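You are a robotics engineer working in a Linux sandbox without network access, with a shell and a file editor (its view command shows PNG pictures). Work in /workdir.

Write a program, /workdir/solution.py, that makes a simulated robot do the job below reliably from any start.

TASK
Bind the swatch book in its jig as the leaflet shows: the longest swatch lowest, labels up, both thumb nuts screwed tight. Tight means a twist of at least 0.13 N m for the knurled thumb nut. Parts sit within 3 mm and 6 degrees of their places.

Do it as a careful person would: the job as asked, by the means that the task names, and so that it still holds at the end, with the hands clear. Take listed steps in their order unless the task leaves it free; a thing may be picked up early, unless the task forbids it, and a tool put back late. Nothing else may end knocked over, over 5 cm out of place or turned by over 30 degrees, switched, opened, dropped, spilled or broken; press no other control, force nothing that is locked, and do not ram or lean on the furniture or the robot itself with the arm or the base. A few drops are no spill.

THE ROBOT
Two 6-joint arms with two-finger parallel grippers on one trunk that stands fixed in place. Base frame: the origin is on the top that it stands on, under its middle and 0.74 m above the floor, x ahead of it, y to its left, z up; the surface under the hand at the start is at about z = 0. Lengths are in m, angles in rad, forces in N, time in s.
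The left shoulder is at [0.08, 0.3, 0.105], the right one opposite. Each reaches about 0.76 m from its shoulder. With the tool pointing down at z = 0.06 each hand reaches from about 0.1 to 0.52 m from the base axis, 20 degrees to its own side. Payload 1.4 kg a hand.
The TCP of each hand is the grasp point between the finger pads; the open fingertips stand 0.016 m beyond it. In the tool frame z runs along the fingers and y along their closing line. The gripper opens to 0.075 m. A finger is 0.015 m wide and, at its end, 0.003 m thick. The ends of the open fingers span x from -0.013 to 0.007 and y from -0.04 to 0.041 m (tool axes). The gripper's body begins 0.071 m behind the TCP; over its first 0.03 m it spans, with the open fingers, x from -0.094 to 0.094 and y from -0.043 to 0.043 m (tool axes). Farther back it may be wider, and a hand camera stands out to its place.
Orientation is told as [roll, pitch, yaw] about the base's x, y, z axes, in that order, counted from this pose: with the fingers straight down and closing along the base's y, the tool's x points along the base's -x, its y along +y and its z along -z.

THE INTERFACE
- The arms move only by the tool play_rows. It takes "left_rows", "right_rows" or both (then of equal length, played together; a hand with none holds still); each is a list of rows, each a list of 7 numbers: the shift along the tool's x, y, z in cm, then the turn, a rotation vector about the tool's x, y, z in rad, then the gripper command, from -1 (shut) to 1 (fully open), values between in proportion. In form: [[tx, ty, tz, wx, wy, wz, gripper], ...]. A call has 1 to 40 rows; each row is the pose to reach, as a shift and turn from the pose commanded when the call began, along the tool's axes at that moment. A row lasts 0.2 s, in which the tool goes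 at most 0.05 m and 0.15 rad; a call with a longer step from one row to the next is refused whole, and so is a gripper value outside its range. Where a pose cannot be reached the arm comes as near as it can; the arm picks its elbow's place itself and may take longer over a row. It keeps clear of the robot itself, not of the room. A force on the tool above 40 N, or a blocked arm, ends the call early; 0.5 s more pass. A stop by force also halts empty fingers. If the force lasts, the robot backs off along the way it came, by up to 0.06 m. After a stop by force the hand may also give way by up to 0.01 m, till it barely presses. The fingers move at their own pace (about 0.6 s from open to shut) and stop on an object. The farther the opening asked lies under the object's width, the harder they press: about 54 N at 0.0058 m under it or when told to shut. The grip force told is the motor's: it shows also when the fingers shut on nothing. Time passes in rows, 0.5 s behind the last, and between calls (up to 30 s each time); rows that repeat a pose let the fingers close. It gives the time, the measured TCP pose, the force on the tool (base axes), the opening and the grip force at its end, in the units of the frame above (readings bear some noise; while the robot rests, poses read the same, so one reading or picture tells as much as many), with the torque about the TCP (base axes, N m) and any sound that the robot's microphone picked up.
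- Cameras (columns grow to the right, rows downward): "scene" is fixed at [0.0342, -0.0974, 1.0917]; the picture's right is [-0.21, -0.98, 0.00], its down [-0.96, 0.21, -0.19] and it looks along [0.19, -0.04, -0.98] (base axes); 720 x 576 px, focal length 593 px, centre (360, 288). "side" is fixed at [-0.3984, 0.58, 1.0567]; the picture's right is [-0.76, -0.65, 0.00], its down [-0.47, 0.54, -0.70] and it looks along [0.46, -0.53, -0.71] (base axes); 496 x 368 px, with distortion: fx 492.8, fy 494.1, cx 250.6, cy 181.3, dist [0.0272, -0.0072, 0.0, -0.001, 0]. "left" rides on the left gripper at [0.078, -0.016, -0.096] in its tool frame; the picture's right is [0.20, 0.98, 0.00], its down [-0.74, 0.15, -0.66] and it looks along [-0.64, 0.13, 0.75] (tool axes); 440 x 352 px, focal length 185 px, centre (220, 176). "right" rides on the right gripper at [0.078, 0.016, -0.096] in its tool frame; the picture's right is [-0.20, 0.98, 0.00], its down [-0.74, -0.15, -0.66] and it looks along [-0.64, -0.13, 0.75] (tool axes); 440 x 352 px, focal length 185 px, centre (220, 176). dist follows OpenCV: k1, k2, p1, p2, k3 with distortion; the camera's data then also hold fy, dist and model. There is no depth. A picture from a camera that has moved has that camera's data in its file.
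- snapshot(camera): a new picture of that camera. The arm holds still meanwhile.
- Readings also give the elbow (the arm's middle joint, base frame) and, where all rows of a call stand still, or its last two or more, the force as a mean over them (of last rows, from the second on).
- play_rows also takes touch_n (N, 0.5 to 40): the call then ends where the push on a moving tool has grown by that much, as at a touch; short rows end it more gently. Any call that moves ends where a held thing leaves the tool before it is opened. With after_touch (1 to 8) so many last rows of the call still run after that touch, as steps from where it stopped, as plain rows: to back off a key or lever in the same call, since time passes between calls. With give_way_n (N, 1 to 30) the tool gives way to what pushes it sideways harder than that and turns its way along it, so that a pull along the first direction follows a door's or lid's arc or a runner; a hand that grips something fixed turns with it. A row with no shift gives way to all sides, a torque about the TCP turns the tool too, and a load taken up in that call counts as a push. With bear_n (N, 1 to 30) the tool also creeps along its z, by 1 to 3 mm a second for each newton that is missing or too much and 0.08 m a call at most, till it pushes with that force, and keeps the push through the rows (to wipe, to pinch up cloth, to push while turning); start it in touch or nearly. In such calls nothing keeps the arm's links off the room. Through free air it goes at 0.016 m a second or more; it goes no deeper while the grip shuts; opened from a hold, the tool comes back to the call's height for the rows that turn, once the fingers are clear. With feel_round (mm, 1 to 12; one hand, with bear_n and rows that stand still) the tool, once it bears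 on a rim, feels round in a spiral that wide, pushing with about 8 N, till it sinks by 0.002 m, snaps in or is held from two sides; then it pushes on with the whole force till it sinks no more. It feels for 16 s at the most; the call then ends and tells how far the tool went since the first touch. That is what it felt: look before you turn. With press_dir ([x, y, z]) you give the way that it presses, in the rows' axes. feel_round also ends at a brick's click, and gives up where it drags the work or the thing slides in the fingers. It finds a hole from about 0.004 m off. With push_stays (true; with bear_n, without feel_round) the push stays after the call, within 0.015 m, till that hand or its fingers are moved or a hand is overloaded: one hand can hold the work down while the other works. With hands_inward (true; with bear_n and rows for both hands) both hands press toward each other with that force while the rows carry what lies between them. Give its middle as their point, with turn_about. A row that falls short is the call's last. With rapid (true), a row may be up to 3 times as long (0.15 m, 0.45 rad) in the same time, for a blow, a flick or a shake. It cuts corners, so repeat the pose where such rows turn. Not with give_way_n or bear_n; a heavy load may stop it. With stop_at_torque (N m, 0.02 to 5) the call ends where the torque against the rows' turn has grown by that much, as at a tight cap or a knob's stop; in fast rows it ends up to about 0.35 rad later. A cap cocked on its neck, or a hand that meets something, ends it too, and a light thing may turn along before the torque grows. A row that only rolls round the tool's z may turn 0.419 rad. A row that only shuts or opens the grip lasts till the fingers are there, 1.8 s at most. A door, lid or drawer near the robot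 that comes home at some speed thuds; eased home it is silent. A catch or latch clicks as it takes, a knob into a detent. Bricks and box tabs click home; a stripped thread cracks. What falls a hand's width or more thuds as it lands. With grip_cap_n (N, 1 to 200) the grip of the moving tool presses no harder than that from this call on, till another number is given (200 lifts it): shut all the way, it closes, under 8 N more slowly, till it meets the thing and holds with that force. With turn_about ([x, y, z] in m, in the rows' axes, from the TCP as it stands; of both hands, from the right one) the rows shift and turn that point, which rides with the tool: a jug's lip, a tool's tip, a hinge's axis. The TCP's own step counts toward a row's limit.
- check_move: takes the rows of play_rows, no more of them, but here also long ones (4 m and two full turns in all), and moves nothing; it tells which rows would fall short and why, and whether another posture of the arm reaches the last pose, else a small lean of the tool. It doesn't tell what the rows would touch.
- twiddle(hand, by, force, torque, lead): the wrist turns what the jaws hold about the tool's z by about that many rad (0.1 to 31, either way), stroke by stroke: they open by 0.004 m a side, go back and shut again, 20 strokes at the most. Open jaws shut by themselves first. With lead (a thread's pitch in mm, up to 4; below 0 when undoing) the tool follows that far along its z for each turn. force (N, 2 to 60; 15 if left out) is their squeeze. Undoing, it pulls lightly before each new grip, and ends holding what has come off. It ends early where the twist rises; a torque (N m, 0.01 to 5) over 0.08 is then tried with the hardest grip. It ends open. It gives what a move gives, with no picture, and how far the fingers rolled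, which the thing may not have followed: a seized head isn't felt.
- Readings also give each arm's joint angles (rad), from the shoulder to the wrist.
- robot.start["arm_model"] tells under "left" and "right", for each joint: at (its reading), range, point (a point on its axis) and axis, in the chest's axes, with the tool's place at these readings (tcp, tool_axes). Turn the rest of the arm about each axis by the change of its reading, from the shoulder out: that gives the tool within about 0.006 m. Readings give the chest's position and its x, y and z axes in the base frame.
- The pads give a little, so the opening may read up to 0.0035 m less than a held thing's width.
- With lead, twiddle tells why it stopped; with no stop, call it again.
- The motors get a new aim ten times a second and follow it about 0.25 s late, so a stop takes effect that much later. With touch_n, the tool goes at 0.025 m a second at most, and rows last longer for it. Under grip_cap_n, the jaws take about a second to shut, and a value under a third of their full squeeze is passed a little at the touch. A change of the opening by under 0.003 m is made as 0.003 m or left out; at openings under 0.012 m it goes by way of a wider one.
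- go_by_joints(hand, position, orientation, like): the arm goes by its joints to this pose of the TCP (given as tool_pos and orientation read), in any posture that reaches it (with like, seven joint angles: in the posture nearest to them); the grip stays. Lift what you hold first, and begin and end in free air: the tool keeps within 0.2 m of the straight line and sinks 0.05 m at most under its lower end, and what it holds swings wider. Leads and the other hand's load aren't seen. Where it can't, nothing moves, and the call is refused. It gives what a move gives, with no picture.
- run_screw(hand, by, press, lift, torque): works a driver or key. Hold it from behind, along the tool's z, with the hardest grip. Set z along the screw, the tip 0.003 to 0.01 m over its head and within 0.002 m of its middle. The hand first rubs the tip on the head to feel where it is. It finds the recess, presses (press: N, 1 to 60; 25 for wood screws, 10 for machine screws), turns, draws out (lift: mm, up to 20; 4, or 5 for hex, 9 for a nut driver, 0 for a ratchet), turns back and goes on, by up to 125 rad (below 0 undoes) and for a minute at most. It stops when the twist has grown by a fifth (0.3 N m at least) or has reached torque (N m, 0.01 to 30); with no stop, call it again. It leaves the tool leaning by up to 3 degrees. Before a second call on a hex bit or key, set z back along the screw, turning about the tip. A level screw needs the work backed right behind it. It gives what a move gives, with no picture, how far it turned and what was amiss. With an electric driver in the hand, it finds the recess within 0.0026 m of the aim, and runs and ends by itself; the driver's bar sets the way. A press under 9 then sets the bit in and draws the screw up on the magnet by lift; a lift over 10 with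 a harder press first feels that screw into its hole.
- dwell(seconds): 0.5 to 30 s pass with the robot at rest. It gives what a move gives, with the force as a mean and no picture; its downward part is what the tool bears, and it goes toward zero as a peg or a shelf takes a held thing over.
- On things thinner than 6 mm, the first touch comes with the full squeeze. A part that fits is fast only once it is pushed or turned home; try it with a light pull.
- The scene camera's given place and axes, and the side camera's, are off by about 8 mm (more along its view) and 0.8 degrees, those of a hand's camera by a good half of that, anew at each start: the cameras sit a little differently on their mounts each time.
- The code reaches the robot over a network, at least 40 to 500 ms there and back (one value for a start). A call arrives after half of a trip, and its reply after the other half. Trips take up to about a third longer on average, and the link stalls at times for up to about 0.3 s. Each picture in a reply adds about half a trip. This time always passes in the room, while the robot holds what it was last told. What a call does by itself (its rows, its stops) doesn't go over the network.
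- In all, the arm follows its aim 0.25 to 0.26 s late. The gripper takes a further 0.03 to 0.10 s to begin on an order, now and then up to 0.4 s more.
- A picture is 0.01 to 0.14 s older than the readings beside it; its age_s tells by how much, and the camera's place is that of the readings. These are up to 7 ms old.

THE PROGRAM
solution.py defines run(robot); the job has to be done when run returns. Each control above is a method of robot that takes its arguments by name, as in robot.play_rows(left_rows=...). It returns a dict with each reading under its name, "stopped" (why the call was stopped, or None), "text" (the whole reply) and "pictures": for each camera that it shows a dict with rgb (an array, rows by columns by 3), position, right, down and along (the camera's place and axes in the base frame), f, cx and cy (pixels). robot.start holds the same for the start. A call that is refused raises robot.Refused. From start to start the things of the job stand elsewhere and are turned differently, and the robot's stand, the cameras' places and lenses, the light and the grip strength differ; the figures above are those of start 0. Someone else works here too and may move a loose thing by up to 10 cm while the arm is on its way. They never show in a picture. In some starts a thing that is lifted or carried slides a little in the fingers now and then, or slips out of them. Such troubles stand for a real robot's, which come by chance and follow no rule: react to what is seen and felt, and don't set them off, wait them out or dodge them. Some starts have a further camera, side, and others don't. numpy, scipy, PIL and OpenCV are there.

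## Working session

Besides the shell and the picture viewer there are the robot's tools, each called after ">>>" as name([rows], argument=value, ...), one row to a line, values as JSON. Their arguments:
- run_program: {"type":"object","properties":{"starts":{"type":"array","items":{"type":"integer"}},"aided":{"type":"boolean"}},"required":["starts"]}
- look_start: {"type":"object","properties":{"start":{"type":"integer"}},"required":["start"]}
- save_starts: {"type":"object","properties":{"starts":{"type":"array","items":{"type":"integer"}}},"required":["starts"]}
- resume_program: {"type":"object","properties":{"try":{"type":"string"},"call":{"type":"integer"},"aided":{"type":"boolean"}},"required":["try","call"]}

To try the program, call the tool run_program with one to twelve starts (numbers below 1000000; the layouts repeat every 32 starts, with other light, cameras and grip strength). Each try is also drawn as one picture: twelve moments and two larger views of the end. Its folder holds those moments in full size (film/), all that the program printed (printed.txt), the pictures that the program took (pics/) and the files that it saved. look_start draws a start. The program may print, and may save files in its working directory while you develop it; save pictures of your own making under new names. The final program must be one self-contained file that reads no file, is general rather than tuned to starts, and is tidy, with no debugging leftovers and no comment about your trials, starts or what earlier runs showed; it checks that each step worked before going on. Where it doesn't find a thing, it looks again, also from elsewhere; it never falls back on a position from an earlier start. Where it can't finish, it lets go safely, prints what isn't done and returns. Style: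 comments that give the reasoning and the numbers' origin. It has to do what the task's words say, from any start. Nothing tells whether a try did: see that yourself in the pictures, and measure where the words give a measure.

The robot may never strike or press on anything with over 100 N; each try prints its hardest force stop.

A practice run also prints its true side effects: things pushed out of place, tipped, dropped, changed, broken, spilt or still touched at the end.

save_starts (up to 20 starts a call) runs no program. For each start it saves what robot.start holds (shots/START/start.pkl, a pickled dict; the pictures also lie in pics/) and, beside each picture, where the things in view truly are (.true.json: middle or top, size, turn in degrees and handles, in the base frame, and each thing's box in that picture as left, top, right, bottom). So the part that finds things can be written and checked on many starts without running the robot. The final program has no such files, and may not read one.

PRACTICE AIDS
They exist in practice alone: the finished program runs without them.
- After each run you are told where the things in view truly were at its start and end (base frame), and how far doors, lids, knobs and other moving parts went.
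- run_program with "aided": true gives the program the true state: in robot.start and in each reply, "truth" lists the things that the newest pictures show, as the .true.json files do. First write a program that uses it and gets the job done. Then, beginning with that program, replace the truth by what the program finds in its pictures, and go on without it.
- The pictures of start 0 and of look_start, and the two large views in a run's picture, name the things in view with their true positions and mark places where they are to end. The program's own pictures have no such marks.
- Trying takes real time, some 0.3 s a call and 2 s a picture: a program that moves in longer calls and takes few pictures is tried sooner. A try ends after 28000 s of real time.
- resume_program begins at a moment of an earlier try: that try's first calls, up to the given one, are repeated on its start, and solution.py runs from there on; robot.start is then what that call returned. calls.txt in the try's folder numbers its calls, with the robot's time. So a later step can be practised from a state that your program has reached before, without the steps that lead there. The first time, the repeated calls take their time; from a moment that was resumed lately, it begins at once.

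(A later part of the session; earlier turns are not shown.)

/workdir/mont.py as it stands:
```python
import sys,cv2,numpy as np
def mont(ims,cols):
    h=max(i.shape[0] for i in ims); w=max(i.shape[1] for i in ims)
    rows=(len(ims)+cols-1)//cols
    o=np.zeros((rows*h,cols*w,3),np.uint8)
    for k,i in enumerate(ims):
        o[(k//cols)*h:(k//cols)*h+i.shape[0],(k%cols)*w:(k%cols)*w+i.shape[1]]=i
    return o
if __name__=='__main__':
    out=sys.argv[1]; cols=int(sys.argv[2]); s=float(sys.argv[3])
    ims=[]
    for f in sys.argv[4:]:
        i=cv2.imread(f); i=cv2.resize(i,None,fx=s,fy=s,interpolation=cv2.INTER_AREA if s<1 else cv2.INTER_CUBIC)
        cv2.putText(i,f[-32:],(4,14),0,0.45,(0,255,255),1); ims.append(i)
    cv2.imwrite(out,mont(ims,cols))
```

```bash
cd /workdir && sed -n 330,600p src/job.py; cat src/dev.py
```

```text
        self.fallen = None
        if spot[2, 3] == 0:
            self.world.strays.remove(part)

    # ------------------------------------------------------------------------------------------ onto the posts
    def look_at_book(self, arm, T):
        """A held part hides the posts. So the empty hand measures them from the pose in which it will bring the part."""
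        arm.go(arm.sunk(self.reach(arm, self.book() @ T), -8), 0.6)
        self.rehearsed = arm, T
        return arm.view()

    def look_from_above(self, arm, T):
        self.travel(arm, self.reach(arm, self.book() @ T))
        arm.open(75)
        return arm.view()

    def rehearse(self, arm, T):
        if self.rehearsed[0] is not arm or np.abs(difference(T, self.rehearsed[1]) / sigmas(8, 8, 0.05, 0.1)).max() > 1:
            self.world.see_book(arm, self.look_from_above(arm, T))
            self.world.see_book(arm, self.look_at_book(arm, T))

    def over_book(self, arm, place, gap):
        def look():
            self.world.see_book(arm, self.look_at_held(arm))

        self.approach(arm, lambda: self.book() @ place, lambda: self.belief['held'], arm.held.guides, (gap,), look, 0.35)

    def in_book(self, arm):
        """The held part's pose in the book's frame."""
        return inv(self.book()) @ arm.tool() @ self.belief['held']

    def enter(self, arm, place):
        """Gets the held part over the posts' tips, or the board into the jig. Where it lands on top, it tries beside."""
        def depth():
            return place[2, 3] - apply(self.in_book(arm), arm.held.guides)[:, 2].max()

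        gap = 8 if arm.held is BOARD else 6.5
        self.travel(arm, self.reach(arm, self.book() @ place @ inv(self.belief['held'])))
        for x, y in PECKS:
            self.over_book(arm, flat(x, y, 0) @ place, gap)
            # Pressed on the tips, pads and joints give so that a part reads up to 2.5 mm too deep.
            for push in (7, 10):
                self.sink(arm, self.book() @ place, self.belief['held'], push)
                if depth() > 4.2:
                    break
            note('  enter', x, y, 'depth', depth(), 'at', difference(self.in_book(arm), place) * [1, 1, 1, 100, 100, 100], 'F', arm.reply[arm.name + '_ft_force'])  # dev
            self.look_at_held(arm)
            if depth() > 4:
                return
            note('MISS', arm.held.name, x, y, depth(), level=0)  # dev
            self.sink(arm, self.book() @ place, self.belief['held'], -gap)
        raise Trouble(f'the {arm.held.name} does not go in')

    def put_in(self, arm, place):
        part = arm.held
        self.enter(arm, place)
        # The fingertips reach below the part, so it drops the last 2 or 3 mm.
        held = self.belief['held']
        end = self.world.level() + max(-apply(inv(held), FINGER)[:, 2].min(), 0) + 1
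        self.straight(arm, self.book() @ flat(0, 0, end) @ inv(held), 0.4)
        note('PUT', part.name, difference(self.in_book(arm), flat(0, 0, end)) * [1, 1, 1, 100, 100, 100], level=0)  # dev
        self.let_go(arm)
        self.straight(arm, raised(arm.tool(), 12), 0.5)
        if not self.accept(arm, self.look_at_book(arm, place @ inv(held)), part):
            raise Trouble(f'the {part.name} is not to be seen in its place')

    def accept(self, arm, view, part):
        """Counts the part as bound if the hand sees it in its place."""
        if self.world.see_in_place(arm, view, part, POST_TOP - LEAD_IN if part in NUTS else self.world.level()) is None:
            return False
        self.world.bound.append(part)
        self.fallen = None
        # Each part that goes on may shift the board within the jig's play.
        self.belief.restart('book', BOOK_IN_JIG, sigmas(0.6, 0.1, 0.0005, 0.004))
        self.world.see_book(arm, view)
        return True

    # ------------------------------------------------------------------------------------------ the nuts
    def swing(self, arm, nut, T, back=False, pitch=0.0):
        """Readings that take the tool from T round the nut's post to the end of its stroke, or back to its start."""
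        first, last = self.sweep(arm, nut)
        axis, middle = self.book() @ flat(*self.world.post(nut), 0), (first + last) / 2
        angle = (first if back else last) - middle - wrap(turn_of(inv(axis) @ T) - middle)
        return np.array([self.reach(arm, axis @ flat(0, 0, pitch * turn / (2 * pi), turn) @ inv(axis) @ T)
                         for turn in np.linspace(0, angle, int(abs(angle) / 0.1) + 4)])

    def stroke(self, arm, nut):
        """Turns the gripped nut through one stroke, bearing on it by 4 mm; tells the mean twist at three halts.

        The tool lies 44 mm beside the wrist's axis, so all six joints take part."""
        path, twists = self.swing(arm, nut, raised(arm.tool(), -4), pitch=PITCH), []
        for rows in np.array_split(np.arange(len(path) - 1), 3):
            arm.follow(path[rows[0]:rows[-1] + 2])
            twists.append(arm.reply[arm.name + '_wrist_torque'][2])
        note('  stroke', twists, arm.opening, arm.reply[arm.name + '_grasp_force'], (inv(self.book() @ flat(*self.world.post(nut), 0)) @ arm.tool() @ inv(UPRIGHT))[:3, 3])  # dev
        return np.mean(twists)

    def start_nut(self, arm, place):
        """Sets the nut on its post. Its bore is too shallow to feel, but after one stroke it has sunk by 2.7 mm."""
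        nut = arm.held
        self.travel(arm, self.reach(arm, self.book() @ place @ inv(self.belief['held'])))
        for x, y in PECKS:
            self.over_book(arm, flat(x, y, 0) @ place, 6.5)
            self.sink(arm, self.book() @ place, self.belief['held'], 5)
            note('  set', difference(self.in_book(arm), place) * [1, 1, 1, 100, 100, 100])  # dev
            arm.shut(LIGHT_GRIP)
            self.free_twist = self.stroke(arm, nut)
            self.world.see_book(arm, self.look_at_held(arm))
            off = self.in_book(arm)[:3, 3] - place[:3, 3]
            note('PUT' if off[2] < -1.3 else 'MISS', nut.name, x, y, off, level=0)  # dev
            if off[2] < -1.3 and hypot(*off[:2]) < 3:
                self.let_go(arm)
                self.world.bound.append(nut)
                self.fallen = None
                return
            # Turned back first, it comes off even if the thread has taken after all.
            arm.follow(self.swing(arm, nut, arm.tool(), True, PITCH))
            arm.shut(CARRY_GRIP)
            self.sink(arm, self.book() @ place, self.belief['held'], -6.5)
        raise Trouble(f'the {nut.name} does not go on its post')

    def tighten(self, nut):
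        """Runs the nut down stroke by stroke, and turns on till the fingers slip on it at the twist that is wanted."""
        world, level = self.world, self.world.level()
        arm = max(self.arms, key=lambda arm: -np.diff(self.sweep(arm, nut))[0] - 1.5 * bool(arm.parked))

        def grip_pose(end):
            # The pads are taller than the nut's whole travel, so one height serves all the way down.
            return self.book() @ flat(*world.post(nut), level + 0.5, self.sweep(arm, nut)[end]) @ UPRIGHT

        if np.abs(difference(arm.tool(), grip_pose(1)) / sigmas(8, 10, 0.2, 0.4)).max() > 1:
            world.see_book(arm, self.look_from_above(arm, inv(self.book()) @ grip_pose(1)))
            arm.open(opening_for(nut) + 3)
            self.straight(arm, grip_pose(1), 0.5)
        height, firm = (POST_TOP - LEAD_IN + level) / 2, 0
        for turned in np.arange(0, 90, max(-np.diff(self.sweep(arm, nut))[0], 0.5)):
            arm.follow(self.swing(arm, nut, grip_pose(1), back=True))
            view = arm.view()
            height = world.see_in_place(arm, view, nut, np.clip(height, level, POST_TOP - LEAD_IN))
            if height is None:
                world.bound.remove(nut)
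                self.fallen = nut
                raise Trouble(f'the {nut.name} is not on its post')
            world.see_book(arm, view)
            for _ in range(3):
                if np.abs(difference(arm.tool(), grip_pose(0))[:3]).max() > 1.5:
                    arm.go(self.reach(arm, grip_pose(0)), 0.6)
            # The camera tells the nut's height to about 1.5 mm.
            down = height < level + 1.5
            arm.shut(min(FIRM_GRIP + 3 * max(firm - 6, 0), 54) if down else LIGHT_GRIP if turned < 45 else CARRY_GRIP)
            firm += down * -np.diff(self.sweep(arm, nut))[0] / 4
            twist = self.stroke(arm, nut) - self.free_twist if holds(arm, nut) else 0
            note('TURN', nut.name, 'height', height - level, 'twist', twist, level=0)  # dev
            arm.go(arm.q, 1.0, True)
            arm.open(opening_for(nut) + 3)
            # The reading scatters by 0.04 N m.
            if down and twist > TIGHT + 0.04:
                self.tight.append(nut)
                return
        raise Trouble(f'the {nut.name} does not get tight')

    # ------------------------------------------------------------------------------------------ the steps
    def advance(self, wanted):
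        """One pick and place towards binding a part: it goes into the book or nearer, or something goes aside."""
        world, self.sweeps = self.world, {}
        if wanted in world.bound:
            return self.tighten(wanted)
        if wanted is self.fallen and self.rehearsed[0]:
            # What has left the hand over the book may have come to its place all the same.
            self.fallen, (arm, T) = None, self.rehearsed
            if self.accept(arm, self.look_from_above(arm, T), wanted):
                return None
        if wanted not in world.lying:
            self.survey(wanted)
        part = world.lies_on(wanted) or world.lies_on(JIG) or wanted
        options = self.pickings(part)
        if options and options[0][4]:
            part = options[0][4]
            options = self.pickings(part)
        if not options:
            world.miss(part)
            raise Trouble(f'the {part.name} is out of reach')
        _, arm, G, direct, _ = options[0]
        if part is not wanted or not direct:
            return self.put_aside(part, options)
        note('PICK', part.name, arm.name, 'cost', options[0][0], 'G', G[0, 3], np.degrees(asin(-G[0, 2])), 'flip', G[0, 0] > 0, level=0)  # dev
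        place = self.binding(arm, part, G)[1]
        if part in NUTS:
            # Looks from both ends of the stroke teach the wrist's errors, which would make the hand wobble.
            self.rehearse(arm, flat(*place[:3, 3], self.sweep(arm, part)[1]) @ UPRIGHT)
            self.sweeps = {}
            place = flat(*place[:3, 3], self.sweep(arm, part)[0] - turn_of(G))
        self.rehearse(arm, place @ G)
        self.pick(arm, part, G)
        return (self.start_nut if part in NUTS else self.put_in)(arm, place)

    def put_aside(self, part, options):
        self.survey(part)
        for _, arm, G, _, _ in options[:8]:
            if (spot := self.free_spot(arm, part, G)) is not None:
                note('PICK', part.name, arm.name, 'cost', options[0][0], 'G', G[0, 3], np.degrees(asin(-G[0, 2])), 'flip', G[0, 0] > 0, 'spot', np.r_[spot[:2, 3], yaw_of(spot)], level=0)  # dev
                self.pick(arm, part, G)
                self.lay_down(arm, spot)
                self.failed.clear()
                return
        raise Trouble(f'there is no room to lay down the {part.name}')

    def empty_hands(self):
        """After a trouble, a part that is still held and not yet on the posts goes back to where it came from."""
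        for arm in self.arms:
            with suppress(Trouble):
                if arm.held:
                    arm.shut(CARRY_GRIP)
                    x, y, z = self.in_book(arm)[:3, 3] - [*(self.world.post(arm.held) if arm.held in NUTS else (0, 0)), 0]
                    if holds(arm, arm.held) and (hypot(x, y) > 5 or z > (FENCE if arm.held is BOARD else POST_TOP)):
                        self.lay_down(arm, self.origin)
            with suppress(Trouble):
                if arm.held:
                    self.let_go(arm)
                elif arm.grip < -0.9:
                    arm.open(arm.opening + 15)

    def prepare(self):
        for arm in self.arms:
            arm.anchor()
        for arm in self.arms:
            self.park(arm)
            arm.find_fingers()

    def done(self, part):
        return part in (self.tight if part in NUTS else self.world.bound)

    def work(self):
        """Does the steps in the leaflet's order; returns the last trouble if one can't be done."""
        for part in [BOARD] + STACK + NUTS:
            if not self.done(part): checkpoint(self, part)  # dev
            troubles = []
            for _ in range(14):
                if self.done(part) or len(troubles) == 8:
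                    break
                try:
                    self.advance(part)
                except Trouble as trouble:
                    note('TROUBLE', trouble, level=0)  # dev
                    troubles.append(trouble)
                    self.empty_hands()
                    checkpoint(self, f't{len(CALLS)}')  # dev
            if not self.done(part):
                return troubles[-1] if troubles else f'the {part.name} cannot be brought to the book'
            self.failed.clear()
        return None


def run(robot):
    job = Job(robot)
    with suppress(Trouble):
        job.prepare()
    trouble = job.work()
    for arm in job.arms:
        with suppress(Trouble):
            job.park(arm)
    if trouble:
        left = ', '.join(part.name for part in [BOARD] + STACK + NUTS if not job.done(part))
        print(f'Not finished, because {trouble}. Still to be bound or tightened: {left}.')
    else:
        print('The book is bound, and both thumb nuts are tight.')


# dev hooks
import pickle, time, traceback, zlib
NOTES, VIEWS, CALLS, STATES = [], [], [], {}
def fmt(x):
    if isinstance(x, (np.ndarray, list, tuple)): return '[' + ' '.join(fmt(v) for v in np.ravel(x)) + ']'
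    if isinstance(x, (float, np.floating)): return f'{x:.2f}' if abs(x) < 2 else f'{x:.1f}'
    return str(x)
def note(*a, level=1):
    NOTES.append((level, len(CALLS), ' '.join(map(fmt, a))))
def keep_view(view):
    VIEWS.append((len(CALLS), view.trace))
ALL = [BOARD] + STACK + NUTS
def pack(x, job):
    if isinstance(x, Part): return ('#part', ALL.index(x))
    if isinstance(x, Table): return ('#table', x.__dict__)
    if isinstance(x, Arm): return ('#arm', job.arms.index(x))
    if isinstance(x, (list, tuple)): return type(x)(pack(v, job) for v in x)
    if isinstance(x, dict): return {k: pack(v, job) for k, v in x.items() if k not in ('robot', 'belief', 'room', 'world', 'arms', 'pictures', 'truth', 'sweeps')}
    return x
def unpack(x, job):
    if isinstance(x, tuple) and len(x) == 2 and isinstance(x[0], str) and x[0] == '#table':
        t = Table.__new__(Table); t.__dict__.update(x[1]); return t
    if isinstance(x, tuple) and len(x) == 2 and isinstance(x[0], str) and x[0][0] == '#': return (ALL if x[0] == '#part' else job.arms)[x[1]]
    if isinstance(x, (list, tuple)): return type(x)(unpack(v, job) for v in x)
    if isinstance(x, dict): return {k: unpack(v, job) for k, v in x.items()}
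    return x
BASE = [0]
def checkpoint(job, part):
    STATES[ALL.index(part) if isinstance(part, Part) else part] = (BASE[0] + len(CALLS), zlib.compress(pickle.dumps([pack(o.__dict__, job) for o in (job, job.belief, job.world, *job.arms)])))
def restore(robot, blob):
    state = pickle.loads(zlib.decompress(blob)); robot.start = state[3]['reply']; job = Job(robot)
    for o, d in zip((job, job.belief, job.world, *job.arms), state): o.__dict__.update(unpack(d, job))
    return job
class Recorder:
    def __init__(s, robot): s.r = robot; s.start = robot.start; s.Refused = robot.Refused
    def __getattr__(s, name):
        def call(**kw):
            try: reply = getattr(s.r, name)(**kw)
            except s.r.Refused as e:
                CALLS.append((name, kw, {'refused': str(e)})); raise
            CALLS.append((name, kw, {k: ({c: {a: b for a, b in p.items() if a != 'rgb'} for c, p in v.items()} if k == 'pictures' else v) for k, v in reply.items()}))
            return reply
        return call
real_run = run
def run(robot):
    try: real_run(Recorder(robot))
    except Exception:
        note('CRASH', traceback.format_exc()[-700:], level=0)
    finally:
        start = {k: v for k, v in robot.start.items() if k != 'pictures'}
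        pickle.dump(dict(start=start, calls=CALLS, states=STATES, notes=NOTES, views=[(n, [(t[0].__class__.__name__,) + t[1:] for t in tr]) for n, tr in VIEWS]), open('log.pkl', 'wb'))
        open('notes.txt', 'w').write('\n'.join(f'{l} {n} {t}' for l, n, t in NOTES) + '\n')
        print('calls', len(CALLS), 'troubles', sum(t.startswith('TROUBLE') for _, _, t in NOTES), [t[-150:] for _, _, t in NOTES if t.startswith('CRASH')])
```

```bash
cd /workdir && cat nn.py vm.py; grep -E "^0 [0-9]+ (TROUBLE|CRASH)" runs/019_*/notes.txt | sed 's#runs/019_start##; s#/notes.txt:0##' | grep -v "not to be seen in the fingers"
```

```text
"""nt.py start from to [maxlevel] [name-substring for truth] [grep]"""
import pickle,sys,glob,re,numpy as np
s=sys.argv[1]; d=sorted(glob.glob(f'runs/*start{s}' if '_' not in s else f'runs/{s}'))[-1]
L=pickle.load(open(d+'/log.pkl','rb')); a,b=int(sys.argv[2]),int(sys.argv[3]); lv=int(sys.argv[4]) if len(sys.argv)>4 else 1
name=sys.argv[5] if len(sys.argv)>5 else ''; pat=sys.argv[6] if len(sys.argv)>6 else ''
out=[(n,1,t) for l,n,t in L['notes'] if a<=n<=b and l<=lv and re.search(pat,t)]
if name:
    for i,c in enumerate(L['calls']):
        if a<=i+1<=b and c[0]=='snapshot':
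            for t in c[2].get('truth',[]):
                if name in t['name']: out.append((i+1,0,f"   TRUE {t['name'][:6]} {(np.array(t['centre'])*1e3).round(1).tolist()} yaw {t['yaw']} tilt {t.get('tilt')}"))
for n,_,t in sorted(out,key=lambda e:e[:2]): print(n,t[:170])
"""vm.py run:call,call run:call ... [z2] [c(..)] [n4] [raw]"""
import sys,subprocess,cv2
from mont import mont
opts=[a for a in sys.argv[1:] if ':' not in a]; ims=[]
cols=int(next((a[1:] for a in opts if a[0]=='n'),4))
for a in sys.argv[1:]:
    if ':' in a:
        r,cs=a.split(':')
        import glob
        r=sorted(glob.glob(f'runs/*start{r}'))[-1][5:] if '_' not in r else r
        for c in cs.split(','):
            sys.argv_backup=sys.argv; g={'__name__':'x'}; old=sys.argv; sys.argv=['vw.py',r,c]+opts
            exec(open('vw.py').read(),g); sys.argv=old; im=g['ims'][0]; cv2.putText(im,r.split('start')[1],(3,30),0,.5,(0,255,255),2); ims.append(im)
cv2.imwrite('v/a.png',mont(ims,min(cols,len(ims))))
64 360 TROUBLE the fingers meet something beside the white swatch
65 781 TROUBLE the second thumb nut is not on its post
65 840 TROUBLE the second thumb nut is not on its post
65 859 TROUBLE the right arm was stopped: stopped in row 10 (right hand): the held thing left the tool; the commanded pose is now the measured one
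65 870 TROUBLE the second thumb nut is not on its post
67 365 TROUBLE the left arm was stopped: out of reach
67 385 TROUBLE the left arm was stopped: out of reach
67 405 TROUBLE the left arm was stopped: out of reach
67 422 TROUBLE the left arm was stopped: out of reach
67 433 TROUBLE the left arm was stopped: out of reach
67 455 TROUBLE the right arm was stopped: out of reach
67 502 TROUBLE no free way for the arm
69 390 TROUBLE the white swatch is not where it was
74 25 TROUBLE the fingers meet something beside the white swatch
74 258 TROUBLE the left arm was stopped: stopped in row 5 (left hand): the held thing left the tool; the commanded pose is now the measured one
74 318 TROUBLE the left arm was stopped: stopped in row 4 (left hand): the held thing left the tool; the commanded pose is now the measured one
74 821 TROUBLE the binding strip is not to be seen in its place
74 951 TROUBLE the right arm was stopped: stopped in row 11 (right hand): the held thing left the tool; the commanded pose is now the measured one
74 1255 TROUBLE the left arm was stopped: out of reach
75 25 TROUBLE the fingers meet something beside the white swatch
75 40 TROUBLE the white swatch is not where it was
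75 158 TROUBLE the back board does not go in
75 531 TROUBLE the fingers meet something beside the white swatch
78 123 TROUBLE the back board does not go in
78 424 TROUBLE the fingers meet something beside the white swatch
78 441 TROUBLE the fingers meet something beside the white swatch
78 458 TROUBLE the fingers meet something beside the white swatch
78 475 TROUBLE the fingers meet something beside the white swatch
78 628 TROUBLE the first thumb nut is not where it was
78 654 TROUBLE the first thumb nut is not where it was
78 668 TROUBLE the first thumb nut is not where it was
78 684 TROUBLE the first thumb nut is nowhere to be seen
78 701 TROUBLE the first thumb nut is nowhere to be seen
78 718 TROUBLE the first thumb nut is nowhere to be seen
78 735 TROUBLE the first thumb nut is nowhere to be seen
78 752 TROUBLE the first thumb nut is nowhere to be seen
80 33 TROUBLE no free way for the arm
80 358 TROUBLE the left arm cannot take up the pose
80 659 TROUBLE the fingers meet something beside the first thumb nut
80 676 TROUBLE the fingers meet something beside the first thumb nut
80 824 TROUBLE the first thumb nut is not where it was
80 1066 TROUBLE the first thumb nut is not on its post
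87 736 TROUBLE the second thumb nut is not where it was
90 477 TROUBLE the right arm was stopped: out of reach
```

```bash
cd /workdir && python nn.py 64 335 385 1 white; echo; python nn.py 74 5 40 1 white
```

```text
335   trim [-0.14 0.60 -0.14 0.59] h 2.6
336   trim [-0.18 0.04 -0.18 0.03] h 2.6
337   enter 0 0 depth 4.7 at [-1.10 -0.61 -4.9 -0.53 1.02 -0.04] F [-3.5 -3.7 1.60]
338    TRUE white  [391.0, -450.0, 2.0] yaw 123.0 tilt 0
338   find pink swatch score 0.77 0.68 agree 0.89 0.89 off [-0.17 -0.00 0.15 0.15 0.43 -0.03]
338   held [-0.23 -0.04 14.4] [0.57 0.54 -0.18] 0.69
339 PUT pink swatch [0.12 -0.55 -0.43 -0.06 -0.15 -0.05]
344    TRUE white  [391.0, -450.0, 2.0] yaw 123.0 tilt 0
344   find pink swatch score 0.86 0.79 agree 0.74 0.75 off [0.32 -0.24 -1.02 -0.19 0.47 -0.19]
344   in place pink swatch 27.6 off [0.32 -0.24 -1.02 -0.19 0.47 -0.19]
344   find jig score 0.75 0.75 agree 0.99 0.99 off [-0.40 0.33 0.21 -0.03 0.12 0.08]
344   jig True 2.5
344   posts 0.46 2.5 [0.00 0.00 0.00 0.00 0.00 0.00]
344 PICK white swatch right cost 1.24 G 2.1 10.0 flip False
347    TRUE white  [391.0, -450.0, 2.0] yaw 123.0 tilt 0
347   find jig score 0.75 0.74 agree 0.97 0.97 off [-0.97 -0.38 0.34 0.13 0.43 -0.08]
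347   jig True 6.1
347   posts 0.47 6.1 [0.00 0.00 0.00 0.00 0.00 0.00]
349    TRUE white  [391.0, -450.0, 2.0] yaw 123.0 tilt 0
349   find jig score 0.76 0.75 agree 0.98 0.99 off [-0.13 -0.05 0.31 -0.06 0.59 -0.17]
349   jig True 3.8
349   posts 0.63 2.2 [0.21 -0.60 0.00 0.00 0.00 0.07]
354    TRUE white  [391.0, -450.0, 2.0] yaw 123.0 tilt 0
354   find white swatch score 0.80 0.80 agree 0.98 0.97 off [-0.22 -0.23 -1.14 6.5 0.31 0.48]
356    TRUE white  [391.0, -450.0, 2.0] yaw 123.0 tilt 0
356   find white swatch score 0.72 0.71 agree 0.81 0.81 off [-0.49 -0.81 0.21 3.0 -1.14 0.32]
358    TRUE white  [391.0, -450.0, 2.0] yaw 123.0 tilt 0
358   find white swatch score 0.70 0.69 agree 0.87 0.87 off [0.56 0.29 0.15 2.5 0.37 -0.05]
358   trim [0.19 -0.62 0.18 -0.71] h 10.0
360   down, short 4.4
360 TROUBLE the fingers meet something beside the white swatch
366    TRUE white  [391.0, -450.0, 2.0] yaw 123.0 tilt 0
366 PICK white swatch right cost 3.2 G 0.00 -0.00 flip True spot [360.0 60.0 2.6]
371    TRUE white  [391.0, -450.0, 2.0] yaw 123.0 tilt 0
371   find white swatch score 0.87 0.87 agree 0.93 0.98 off [1.33 1.38 0.55 2.2 -0.12 -0.97]
373    TRUE white  [391.0, -450.0, 2.0] yaw 123.0 tilt 0
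373   find white swatch score 0.85 0.84 agree 0.85 0.85 off [-1.32 -1.06 -0.29 3.2 0.12 -0.08]
375    TRUE white  [391.0, -450.0, 2.0] yaw 123.0 tilt 0
375   find white swatch score 0.84 0.83 agree 0.82 0.82 off [-1.10 0.20 -0.33 2.5 -0.27 -0.22]
375   trim [0.30 -1.03 0.30 -1.04] h 11.6
377   down, short 1.68
378   shut 53.3 20.4
379    TRUE white  [392.0, -451.0, 3.0] yaw 124.0 tilt 1
379   find white swatch score 0.83 0.82 agree 0.78 0.78 off [-1.28 0.27 -0.27 2.1 -0.11 1.12]
379   held [-0.73 -0.20 15.5] [1.02 -1.52 313.2] 8.1
384    TRUE white  [370.0, 63.0, 74.0] yaw 61.0 tilt 2
384   find white swatch score 0.69 0.54 agree 0.85 0.64 off [-0.12 -0.05 0.02 0.72 -0.14 0.31]
384   held [-0.81 -0.18 15.5] [1.07 -2.00 313.0] 1.64

6    TRUE white  [299.0, 77.0, 12.0] yaw -174.0 tilt 0
6 fingers left 1.00
10    TRUE white  [299.0, 77.0, 12.0] yaw -174.0 tilt 0
10 fingers right 0.98
11    TRUE white  [299.0, 77.0, 12.0] yaw -174.0 tilt 0
11 jig 0.63 [279.9 99.5 0.00] 0.00 leaflet [179.6 75.9 -1.71]
11 scene blue swatch 0.80 [244.4 313.3 12.0] 0.27 in sight 1.00
11 scene green swatch 0.79 [193.2 474.5 12.0] 0.27 in sight 1.00
11 scene red swatch 0.74 [239.8 -53.8 12.0] 0.10 in sight 1.00
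11 scene orange swatch 0.75 [207.0 388.0 12.0] 0.27 in sight 0.94
11 scene yellow swatch 0.71 [253.8 -309.3 12.0] 0.10 in sight 1.00
11 scene pink swatch 0.76 [243.4 220.0 12.0] 0.27 in sight 1.00
11 scene back board 0.83 [384.4 495.2 -0.00] 1.76 in sight 1.00
11 scene black swatch 0.75 [278.6 -220.4 12.0] 0.09 in sight 1.00
11 scene white swatch 0.88 [286.8 65.3 8.0] -1.46 in sight 1.00
11 scene header card 0.80 [397.9 -36.8 12.0] 0.07 in sight 1.00
11 scene binding strip 0.88 [402.4 -116.6 12.0] 0.08 in sight 1.00
11 scene first thumb nut 0.79 [420.9 -222.3 -0.00] -0.00 in sight 1.00
11 scene second thumb nut 0.76 [450.6 -316.3 -0.00] -0.00 in sight 1.00
12    TRUE white  [299.0, 77.0, 12.0] yaw -174.0 tilt 0
12 PICK white swatch left cost 3.1 G 0.00 -0.00 flip False spot [380.0 240.0 -1.57]
17    TRUE white  [299.0, 77.0, 12.0] yaw -174.0 tilt 0
17   find white swatch score 0.90 0.89 agree 0.38 1.00 off [-18.4 16.5 4.0 -8.3 8.9 -1.66]
19    TRUE white  [299.0, 77.0, 12.0] yaw -174.0 tilt 0
19   find white swatch score 0.82 0.81 agree 0.58 0.86 off [3.0 2.7 2.0 -1.24 1.48 0.68]
21    TRUE white  [299.0, 77.0, 12.0] yaw -174.0 tilt 0
21   find white swatch score 0.71 0.70 agree 0.78 0.78 off [0.65 0.84 0.92 -0.94 0.48 0.10]
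21   trim [3.0 2.3 3.0 2.2] h 10.8
22   trim [0.40 0.46 0.39 0.35] h 11.0
23    TRUE white  [299.0, 77.0, 12.0] yaw -174.0 tilt 0
23   find white swatch score 0.73 0.71 agree 0.78 0.80 off [0.37 0.12 0.01 -0.30 0.22 0.01]
23   trim [0.15 0.38 0.15 0.27] h 10.9
25   down, short 3.6
25 TROUBLE the fingers meet something beside the white swatch
31    TRUE white  [299.0, 77.0, 12.0] yaw -174.0 tilt 0
31 PICK white swatch left cost 2.7 G 0.00 -0.00 flip False spot [400.0 240.0 -1.57]
36    TRUE white  [299.0, 77.0, 12.0] yaw -174.0 tilt 0
36   find white swatch score 0.90 0.90 agree 0.98 0.98 off [-0.24 -1.00 0.89 -0.35 0.46 0.03]
38    TRUE white  [299.0, 77.0, 12.0] yaw -174.0 tilt 0
38   find white swatch score 0.83 0.82 agree 0.80 0.80 off [-0.93 -0.47 -0.84 0.33 0.16 -0.11]
40    TRUE white  [299.0, 77.0, 12.0] yaw -174.0 tilt 0
40   find white swatch score 0.76 0.75 agree 0.77 0.77 off [0.13 0.55 0.16 0.30 0.04 0.20]
40   trim [-0.37 -1.81 -0.37 -1.79] h 13.1
```

```bash
cd /workdir && python nn.py 78 400 500 1 white | grep -v "jig\|posts"; echo; python nn.py 80 645 700 1 nut | grep -v "jig\|posts"
```

```text
402    TRUE white  [532.0, -296.0, 2.0] yaw 40.0 tilt 0
402   find pink swatch score 0.84 0.76 agree 0.83 0.83 off [-0.52 -0.02 -0.36 0.02 1.16 -0.25]
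402   in place pink swatch 27.6 off [-0.52 -0.02 -0.36 0.02 1.16 -0.25]
406    TRUE white  [532.0, -296.0, 2.0] yaw 40.0 tilt 0
406 PICK white swatch right cost 4.3 G -45.9 20.0 flip True spot [340.0 40.0 -0.79]
411    TRUE white  [532.0, -296.0, 2.0] yaw 40.0 tilt 0
411   find white swatch score 0.81 0.79 agree 0.79 0.83 off [1.18 -0.25 -3.4 -1.09 6.5 -1.44]
413    TRUE white  [532.0, -296.0, 2.0] yaw 40.0 tilt 0
413   find white swatch score 0.76 0.75 agree 0.58 0.60 off [-1.66 2.1 -1.16 0.29 -1.66 -2.1]
413   moved 50.2
415    TRUE white  [532.0, -296.0, 2.0] yaw 40.0 tilt 0
415   find white swatch score 0.69 0.67 agree 0.55 0.51 off [-0.48 -0.10 0.24 0.94 2.1 0.94]
415   trim [1.53 0.55 1.53 0.71] h 16.7
416   trim [-0.39 -1.34 -0.39 -1.28] h 19.4
417   trim [0.72 0.01 0.72 0.06] h 19.1
418    TRUE white  [532.0, -296.0, 2.0] yaw 40.0 tilt 0
418   find white swatch score 0.67 0.65 agree 0.51 0.54 off [-0.30 -0.59 1.09 -1.90 1.84 1.83]
418   moved 40.2
418   trim [0.80 1.70 0.79 0.92] h 17.0
419   trim [-0.07 -0.68 -0.07 -1.03] h 17.4
420    TRUE white  [532.0, -296.0, 2.0] yaw 40.0 tilt 0
420   find white swatch score 0.76 0.74 agree 0.67 0.65 off [0.18 1.01 -0.11 -0.34 1.79 -0.35]
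420   trim [-0.09 -1.66 -0.11 -1.91] h 17.1
421   trim [0.27 -0.14 0.26 -0.40] h 16.9
422    TRUE white  [532.0, -296.0, 2.0] yaw 40.0 tilt 0
422   find white swatch score 0.70 0.67 agree 0.59 0.59 off [0.07 -1.33 0.25 -1.13 0.75 0.20]
422   moved 37.9
424   down, short 4.6
424 TROUBLE the fingers meet something beside the white swatch
430    TRUE white  [532.0, -296.0, 2.0] yaw 40.0 tilt 0
430 PICK white swatch right cost 5.1 G -25.9 20.0 flip True spot [340.0 40.0 -0.79]
435    TRUE white  [532.0, -296.0, 2.0] yaw 40.0 tilt 0
435   find white swatch score 0.83 0.81 agree 0.79 0.79 off [0.60 0.80 -0.31 -0.45 -0.71 -0.12]
437    TRUE white  [532.0, -296.0, 2.0] yaw 40.0 tilt 0
437   find white swatch score 0.70 0.68 agree 0.83 0.70 off [0.64 0.88 0.87 -2.1 0.78 0.07]
439    TRUE white  [532.0, -296.0, 2.0] yaw 40.0 tilt 0
439   find white swatch score 0.79 0.77 agree 0.74 0.73 off [-1.90 0.49 -1.15 -0.41 -0.33 -0.14]
439   trim [0.21 -0.37 0.21 -0.55] h 15.6
441   down, short 6.5
441 TROUBLE the fingers meet something beside the white swatch
447    TRUE white  [532.0, -296.0, 2.0] yaw 40.0 tilt 0
447 PICK white swatch right cost 6.9 G -47.9 10.0 flip True spot [340.0 40.0 -0.79]
452    TRUE white  [532.0, -296.0, 2.0] yaw 40.0 tilt 0
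452   find white swatch score 0.80 0.79 agree 0.76 0.76 off [2.5 -1.69 -0.35 0.67 -0.17 0.53]
452   moved 46.8
454    TRUE white  [532.0, -296.0, 2.0] yaw 40.0 tilt 0
454   find white swatch score 0.82 0.81 agree 0.38 0.68 off [-1.67 1.44 0.93 -0.14 0.17 -0.52]
454   moved 35.3
456    TRUE white  [532.0, -296.0, 2.0] yaw 40.0 tilt 0
456   find white swatch score 0.78 0.76 agree 0.83 0.83 off [0.23 0.92 -0.81 -0.07 -0.06 -0.05]
456   trim [0.36 -0.93 0.35 -1.06] h 13.4
458   down, short 3.7
458 TROUBLE the fingers meet something beside the white swatch
464    TRUE white  [532.0, -296.0, 2.0] yaw 40.0 tilt 0
464 PICK white swatch right cost 8.5 G -27.9 10.0 flip True spot [340.0 40.0 -0.79]
469    TRUE white  [532.0, -296.0, 2.0] yaw 40.0 tilt 0
469   find white swatch score 0.82 0.81 agree 0.87 0.87 off [-0.37 -0.62 0.06 0.30 -1.28 -0.21]
471    TRUE white  [532.0, -296.0, 2.0] yaw 40.0 tilt 0
471   find white swatch score 0.72 0.71 agree 0.78 0.78 off [-0.49 -0.11 0.09 -0.16 -0.09 0.21]
473    TRUE white  [532.0, -296.0, 2.0] yaw 40.0 tilt 0
473   find white swatch score 0.72 0.70 agree 0.75 0.75 off [-0.32 -0.07 -0.24 -0.66 -0.52 0.27]
473   trim [0.68 0.47 0.68 0.39] h 15.5
475   down, short 6.3
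475 TROUBLE the fingers meet something beside the white swatch
481    TRUE white  [532.0, -296.0, 2.0] yaw 40.0 tilt 0
481 PICK white swatch right cost 8.8 G -44.0 30.0 flip True spot [340.0 40.0 -0.79]
486    TRUE white  [532.0, -296.0, 2.0] yaw 40.0 tilt 0
486   find white swatch score 0.82 0.80 agree 0.96 0.96 off [-0.24 0.13 -0.24 0.41 0.01 -0.29]
488    TRUE white  [532.0, -296.0, 2.0] yaw 40.0 tilt 0
488   find white swatch score 0.76 0.74 agree 0.89 0.65 off [0.90 0.68 0.58 -1.36 1.21 0.12]
490    TRUE white  [532.0, -296.0, 2.0] yaw 40.0 tilt 0
490   find white swatch score 0.75 0.74 agree 0.91 0.53 off [0.07 0.19 0.03 -1.25 0.88 -0.11]
490   trim [-0.13 -0.73 -0.13 -0.82] h 16.4
492   down, short 3.1
493   shut 53.2 20.9
494    TRUE white  [533.0, -294.0, 2.0] yaw 41.0 tilt 0
494   find white swatch score 0.60 0.58 agree 0.37 0.76 off [0.16 1.75 -0.40 -0.52 1.59 3.0]
494   slid 24.4
494   held [48.7 -1.43 -7.0] [79.0 0.07 301.3] 17.1
499    TRUE white  [333.0, 45.0, 67.0] yaw -134.0 tilt 1
499   find white swatch score 0.71 0.69 agree 0.88 0.88 off [0.36 -0.10 0.40 0.12 -0.80 0.18]
499   held [48.7 -1.38 -7.3] [79.8 0.10 300.9] 4.1

646    TRUE knurle [468.0, -195.0, 7.0] yaw 171.0 tilt 0
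646    TRUE knurle [350.0, -504.0, 6.0] yaw 41.0 tilt 0
646 scene second thumb nut 0.76 [336.8 -495.1 -0.00] -0.00 in sight 1.00
646 PICK first thumb nut right cost 3.1 G -1.80 -8.6 flip False spot [360.0 40.0 0.00]
651    TRUE knurle [468.0, -195.0, 7.0] yaw 171.0 tilt 0
651    TRUE knurle [350.0, -504.0, 6.0] yaw 41.0 tilt 0
651   find first thumb nut score 0.84 0.82 agree 1.00 1.00 off [-0.15 -0.49 0.52 -0.02 -0.03 -0.00]
653    TRUE knurle [468.0, -195.0, 7.0] yaw 171.0 tilt 0
653    TRUE knurle [350.0, -504.0, 6.0] yaw 41.0 tilt 0
653   find first thumb nut score 0.85 0.83 agree 1.00 1.00 off [-0.79 -0.66 0.27 -0.01 -0.00 -0.01]
655    TRUE knurle [468.0, -195.0, 7.0] yaw 171.0 tilt 0
655    TRUE knurle [350.0, -504.0, 6.0] yaw 41.0 tilt 0
655   find first thumb nut score 0.85 0.83 agree 1.00 1.00 off [-0.47 -0.19 -0.15 -0.01 -0.00 0.00]
655   trim [1.37 -0.05] h 26.7
656   trim [-0.05 -0.44] h 26.8
657    TRUE knurle [468.0, -195.0, 7.0] yaw 171.0 tilt 0
657    TRUE knurle [350.0, -504.0, 6.0] yaw 41.0 tilt 0
657   find first thumb nut score 0.85 0.83 agree 1.00 1.00 off [0.56 0.03 0.30 -0.00 -0.00 -0.01]
657   trim [-0.32 -0.45] h 26.5
659   down, short 6.7
659 TROUBLE the fingers meet something beside the first thumb nut
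665    TRUE knurle [468.0, -195.0, 7.0] yaw 171.0 tilt 0
665    TRUE knurle [350.0, -504.0, 6.0] yaw 41.0 tilt 0
665 PICK first thumb nut right cost 3.2 G -1.80 -8.6 flip False spot [360.0 40.0 0.52]
670    TRUE knurle [468.0, -195.0, 7.0] yaw 171.0 tilt 0
670    TRUE knurle [350.0, -504.0, 6.0] yaw 41.0 tilt 0
670   find first thumb nut score 0.84 0.82 agree 1.00 1.00 off [0.25 -0.20 0.28 0.01 -0.01 -0.01]
672    TRUE knurle [468.0, -195.0, 7.0] yaw 171.0 tilt 0
672    TRUE knurle [350.0, -504.0, 6.0] yaw 41.0 tilt 0
672   find first thumb nut score 0.85 0.83 agree 1.00 1.00 off [-0.20 0.49 0.24 0.01 -0.00 -0.00]
674    TRUE knurle [468.0, -195.0, 7.0] yaw 171.0 tilt 0
674    TRUE knurle [350.0, -504.0, 6.0] yaw 41.0 tilt 0
674   find first thumb nut score 0.85 0.83 agree 1.00 1.00 off [-0.45 0.28 0.36 0.01 -0.01 -0.01]
674   trim [-0.07 0.57] h 18.0
676   down, short 7.2
676 TROUBLE the fingers meet something beside the first thumb nut
682    TRUE knurle [468.0, -195.0, 7.0] yaw 171.0 tilt 0
682    TRUE knurle [350.0, -504.0, 6.0] yaw 41.0 tilt 0
682 PICK first thumb nut right cost 4.5 G -3.0 -14.5 flip False spot [360.0 40.0 1.31]
687    TRUE knurle [468.0, -195.0, 7.0] yaw 171.0 tilt 0
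687    TRUE knurle [350.0, -504.0, 6.0] yaw 41.0 tilt 0
687   find first thumb nut score 0.85 0.82 agree 1.00 1.00 off [0.40 0.71 0.16 0.01 -0.01 -0.00]
689    TRUE knurle [468.0, -195.0, 7.0] yaw 171.0 tilt 0
689    TRUE knurle [350.0, -504.0, 6.0] yaw 41.0 tilt 0
689   find first thumb nut score 0.85 0.78 agree 0.95 0.95 off [-0.17 0.77 0.27 -0.01 -0.01 0.00]
691    TRUE knurle [468.0, -195.0, 7.0] yaw 171.0 tilt 0
691    TRUE knurle [350.0, -504.0, 6.0] yaw 41.0 tilt 0
691   find first thumb nut score 0.84 0.78 agree 1.00 1.00 off [0.06 0.77 0.32 -0.04 -0.01 0.01]
691   trim [1.20 0.32] h 21.4
693   down, short -0.40
694   shut 19.2 23.2
695    TRUE knurle [469.0, -195.0, 7.0] yaw 170.0 tilt 0
695    TRUE knurle [350.0, -504.0, 6.0] yaw 41.0 tilt 0
695   find first thumb nut score 0.77 0.63 agree 1.00 0.35 off [-0.07 0.58 0.36 -2.1 -3.9 -0.06]
695   held [5.5 0.06 20.5] [-26.4 45.9 -102.5] 3.2
700    TRUE knurle [374.0, 34.0, 84.0] yaw -115.0 tilt 1
700    TRUE knurle [350.0, -504.0, 6.0] yaw 41.0 tilt 0
700   find first thumb nut score 0.73 0.62 agree 1.00 1.00 off [-0.06 0.24 0.17 -0.51 -1.16 -0.02]
700   held [5.6 0.07 20.4] [-26.2 45.5 -102.5] 0.51
```

```bash
cd /workdir && python nn.py 78 610 700 1 nut | grep -v " jig\|posts" | uniq -f1 | head -70
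```

```text
613    TRUE knurle [456.0, -134.0, 7.0] yaw -81.0 tilt 0
613    TRUE knurle [679.0, -321.0, 7.0] yaw -137.0 tilt 0
613   find binding strip score 0.87 0.86 agree 0.82 0.82 off [0.93 -0.33 -2.2 -0.30 -0.81 -0.68]
613   in place binding strip 38.6 off [0.93 -0.33 -2.2 -0.30 -0.81 -0.68]
619    TRUE knurle [456.0, -134.0, 7.0] yaw -81.0 tilt 0
619    TRUE knurle [679.0, -321.0, 7.0] yaw -137.0 tilt 0
619 PICK first thumb nut right cost 5.1 G -8.0 -42.0 flip False spot [340.0 20.0 0.79]
624    TRUE knurle [456.0, -134.0, 7.0] yaw -81.0 tilt 0
624    TRUE knurle [679.0, -321.0, 7.0] yaw -137.0 tilt 0
624   find first thumb nut score 0.84 0.81 agree 1.00 1.00 off [0.05 0.36 0.88 0.01 -0.07 0.00]
626    TRUE knurle [456.0, -134.0, 7.0] yaw -81.0 tilt 0
626    TRUE knurle [679.0, -321.0, 7.0] yaw -137.0 tilt 0
626   find first thumb nut score 0.73 0.47 agree 0.66 0.41 off [-1.49 0.01 0.94 0.00 -0.09 -0.00]
628    TRUE knurle [456.0, -134.0, 7.0] yaw -81.0 tilt 0
628    TRUE knurle [679.0, -321.0, 7.0] yaw -137.0 tilt 0
628   find first thumb nut score 0.75 0.39 agree 0.62 0.27 off [-2.6 -0.33 0.34 0.01 -0.03 -0.01]
628 TROUBLE the first thumb nut is not where it was
634    TRUE knurle [456.0, -134.0, 7.0] yaw -81.0 tilt 0
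634    TRUE knurle [679.0, -321.0, 7.0] yaw -137.0 tilt 0
634 scene first thumb nut 0.67 [317.8 -164.1 56.1] -0.00 in sight 1.00
634 PICK first thumb nut right cost 0.17 G 0.00 -0.00 flip True
639    TRUE knurle [456.0, -134.0, 7.0] yaw -81.0 tilt 0
639    TRUE knurle [679.0, -321.0, 7.0] yaw -137.0 tilt 0
641    TRUE knurle [456.0, -134.0, 7.0] yaw -81.0 tilt 0
641    TRUE knurle [679.0, -321.0, 7.0] yaw -137.0 tilt 0
647    TRUE knurle [456.0, -134.0, 7.0] yaw -81.0 tilt 0
647    TRUE knurle [679.0, -321.0, 7.0] yaw -137.0 tilt 0
649    TRUE knurle [456.0, -134.0, 7.0] yaw -81.0 tilt 0
649    TRUE knurle [679.0, -321.0, 7.0] yaw -137.0 tilt 0
654    TRUE knurle [456.0, -134.0, 7.0] yaw -81.0 tilt 0
654    TRUE knurle [679.0, -321.0, 7.0] yaw -137.0 tilt 0
654   find first thumb nut score 0.67 0.22 agree 0.60 0.41 off [-2.2 -0.46 2.2 0.00 -0.00 -0.00]
654 TROUBLE the first thumb nut is not where it was
658    TRUE knurle [456.0, -134.0, 7.0] yaw -81.0 tilt 0
658    TRUE knurle [679.0, -321.0, 7.0] yaw -137.0 tilt 0
658 scene first thumb nut 0.67 [671.2 -329.4 -0.00] -0.00 in sight 1.00
659    TRUE knurle [456.0, -134.0, 7.0] yaw -81.0 tilt 0
659    TRUE knurle [679.0, -321.0, 7.0] yaw -137.0 tilt 0
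659 PICK first thumb nut right cost 5.9 G -7.0 -35.4 flip False spot [340.0 20.0 0.79]
664    TRUE knurle [456.0, -134.0, 7.0] yaw -81.0 tilt 0
664    TRUE knurle [679.0, -321.0, 7.0] yaw -137.0 tilt 0
664   find first thumb nut score 0.84 0.78 agree 1.00 1.00 off [-1.34 -0.70 1.30 0.00 -0.01 0.00]
666    TRUE knurle [456.0, -134.0, 7.0] yaw -81.0 tilt 0
666    TRUE knurle [679.0, -321.0, 7.0] yaw -137.0 tilt 0
666   find first thumb nut score 0.73 0.46 agree 0.67 0.40 off [-1.29 -0.61 0.61 0.01 -0.02 0.00]
668    TRUE knurle [456.0, -134.0, 7.0] yaw -81.0 tilt 0
668    TRUE knurle [679.0, -321.0, 7.0] yaw -137.0 tilt 0
668   find first thumb nut score 0.74 0.41 agree 0.60 0.37 off [-0.92 -0.56 -0.20 0.01 -0.01 0.00]
668 TROUBLE the first thumb nut is not where it was
674    TRUE knurle [456.0, -134.0, 7.0] yaw -81.0 tilt 0
674    TRUE knurle [679.0, -321.0, 7.0] yaw -137.0 tilt 0
674 scene first thumb nut 0.57 [317.9 -164.3 56.1] -0.00 in sight 1.00
679    TRUE knurle [456.0, -134.0, 7.0] yaw -81.0 tilt 0
679    TRUE knurle [679.0, -321.0, 7.0] yaw -137.0 tilt 0
679 scene first thumb nut 0.57 [317.8 -164.2 56.1] -0.00 in sight 1.00
684    TRUE knurle [456.0, -134.0, 7.0] yaw -81.0 tilt 0
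684    TRUE knurle [679.0, -321.0, 7.0] yaw -137.0 tilt 0
684 scene first thumb nut 0.57 [317.7 -164.2 56.1] -0.00 in sight 1.00
684 TROUBLE the first thumb nut is nowhere to be seen
691    TRUE knurle [456.0, -134.0, 7.0] yaw -81.0 tilt 0
691    TRUE knurle [679.0, -321.0, 7.0] yaw -137.0 tilt 0
691 scene first thumb nut 0.57 [317.8 -164.3 56.1] -0.00 in sight 1.00
696    TRUE knurle [456.0, -134.0, 7.0] yaw -81.0 tilt 0
696    TRUE knurle [679.0, -321.0, 7.0] yaw -137.0 tilt 0
696 scene first thumb nut 0.57 [317.8 -164.2 56.1] -0.00 in sight 1.00
```

```bash
cd /workdir && python vm.py 78:624,626,628,668 78:411,415,422,439 80:655,674,691,824 z1 n4 && cat vw.py
```

```text
"""vw.py run call... : hand pictures with the fitted edge points"""
import pickle,sys,cv2,glob,numpy as np
from mont import mont
d=glob.glob(f'runs/{sys.argv[1]}*')[0] if '_' in sys.argv[1] else None
L=pickle.load(open(d+'/log.pkl','rb')); ims=[]
args=[a for a in sys.argv[2:] if a.isdigit()]; z=float(next((a[1:] for a in sys.argv[2:] if a[0]=='z'),1.5)); crop=next((eval(a[1:]) for a in sys.argv[2:] if a[0]=='c'),(0,440,0,290)); cols=int(next((a[1:] for a in sys.argv[2:] if a[0]=='n'),3))
import os
fs=sorted((f for f in glob.glob(d+'/pics/*.png') if not os.path.basename(f).startswith('000')),key=lambda f:int(os.path.basename(f).split('_')[0])); PIC=dict(zip([i+1 for i,c in enumerate(L['calls']) if c[0]=='snapshot'][::-1],fs[::-1]))
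for c in map(int,args):
    f=PIC[c]; im=cv2.imread(f)
    if 'scene' in f: im=cv2.resize(im,(440,352),interpolation=cv2.INTER_AREA)
    im=cv2.resize(im,None,fx=z,fy=z,interpolation=cv2.INTER_CUBIC); last={}
    for n,tr in L['views']:
        if n==c and 'raw' not in sys.argv:
            for t in tr:
                if t[0] not in last or t[2].mean()>=last[t[0]][2].mean(): last[t[0]]=t
    for t in last.values():
        for p,o in zip(t[1],t[2]): cv2.circle(im,(int((p[0]+.5)*z),int((p[1]+.5)*z)),1,(0,255,0) if o else (255,0,255),-1)
    im=im[int(crop[2]*z):int(crop[3]*z),int(crop[0]*z):int(crop[1]*z)].copy(); cv2.putText(im,str(c),(3,14),0,.5,(0,0,255),2); ims.append(im)
cv2.imwrite('v/a.png',mont(ims,min(cols,len(ims))))
```

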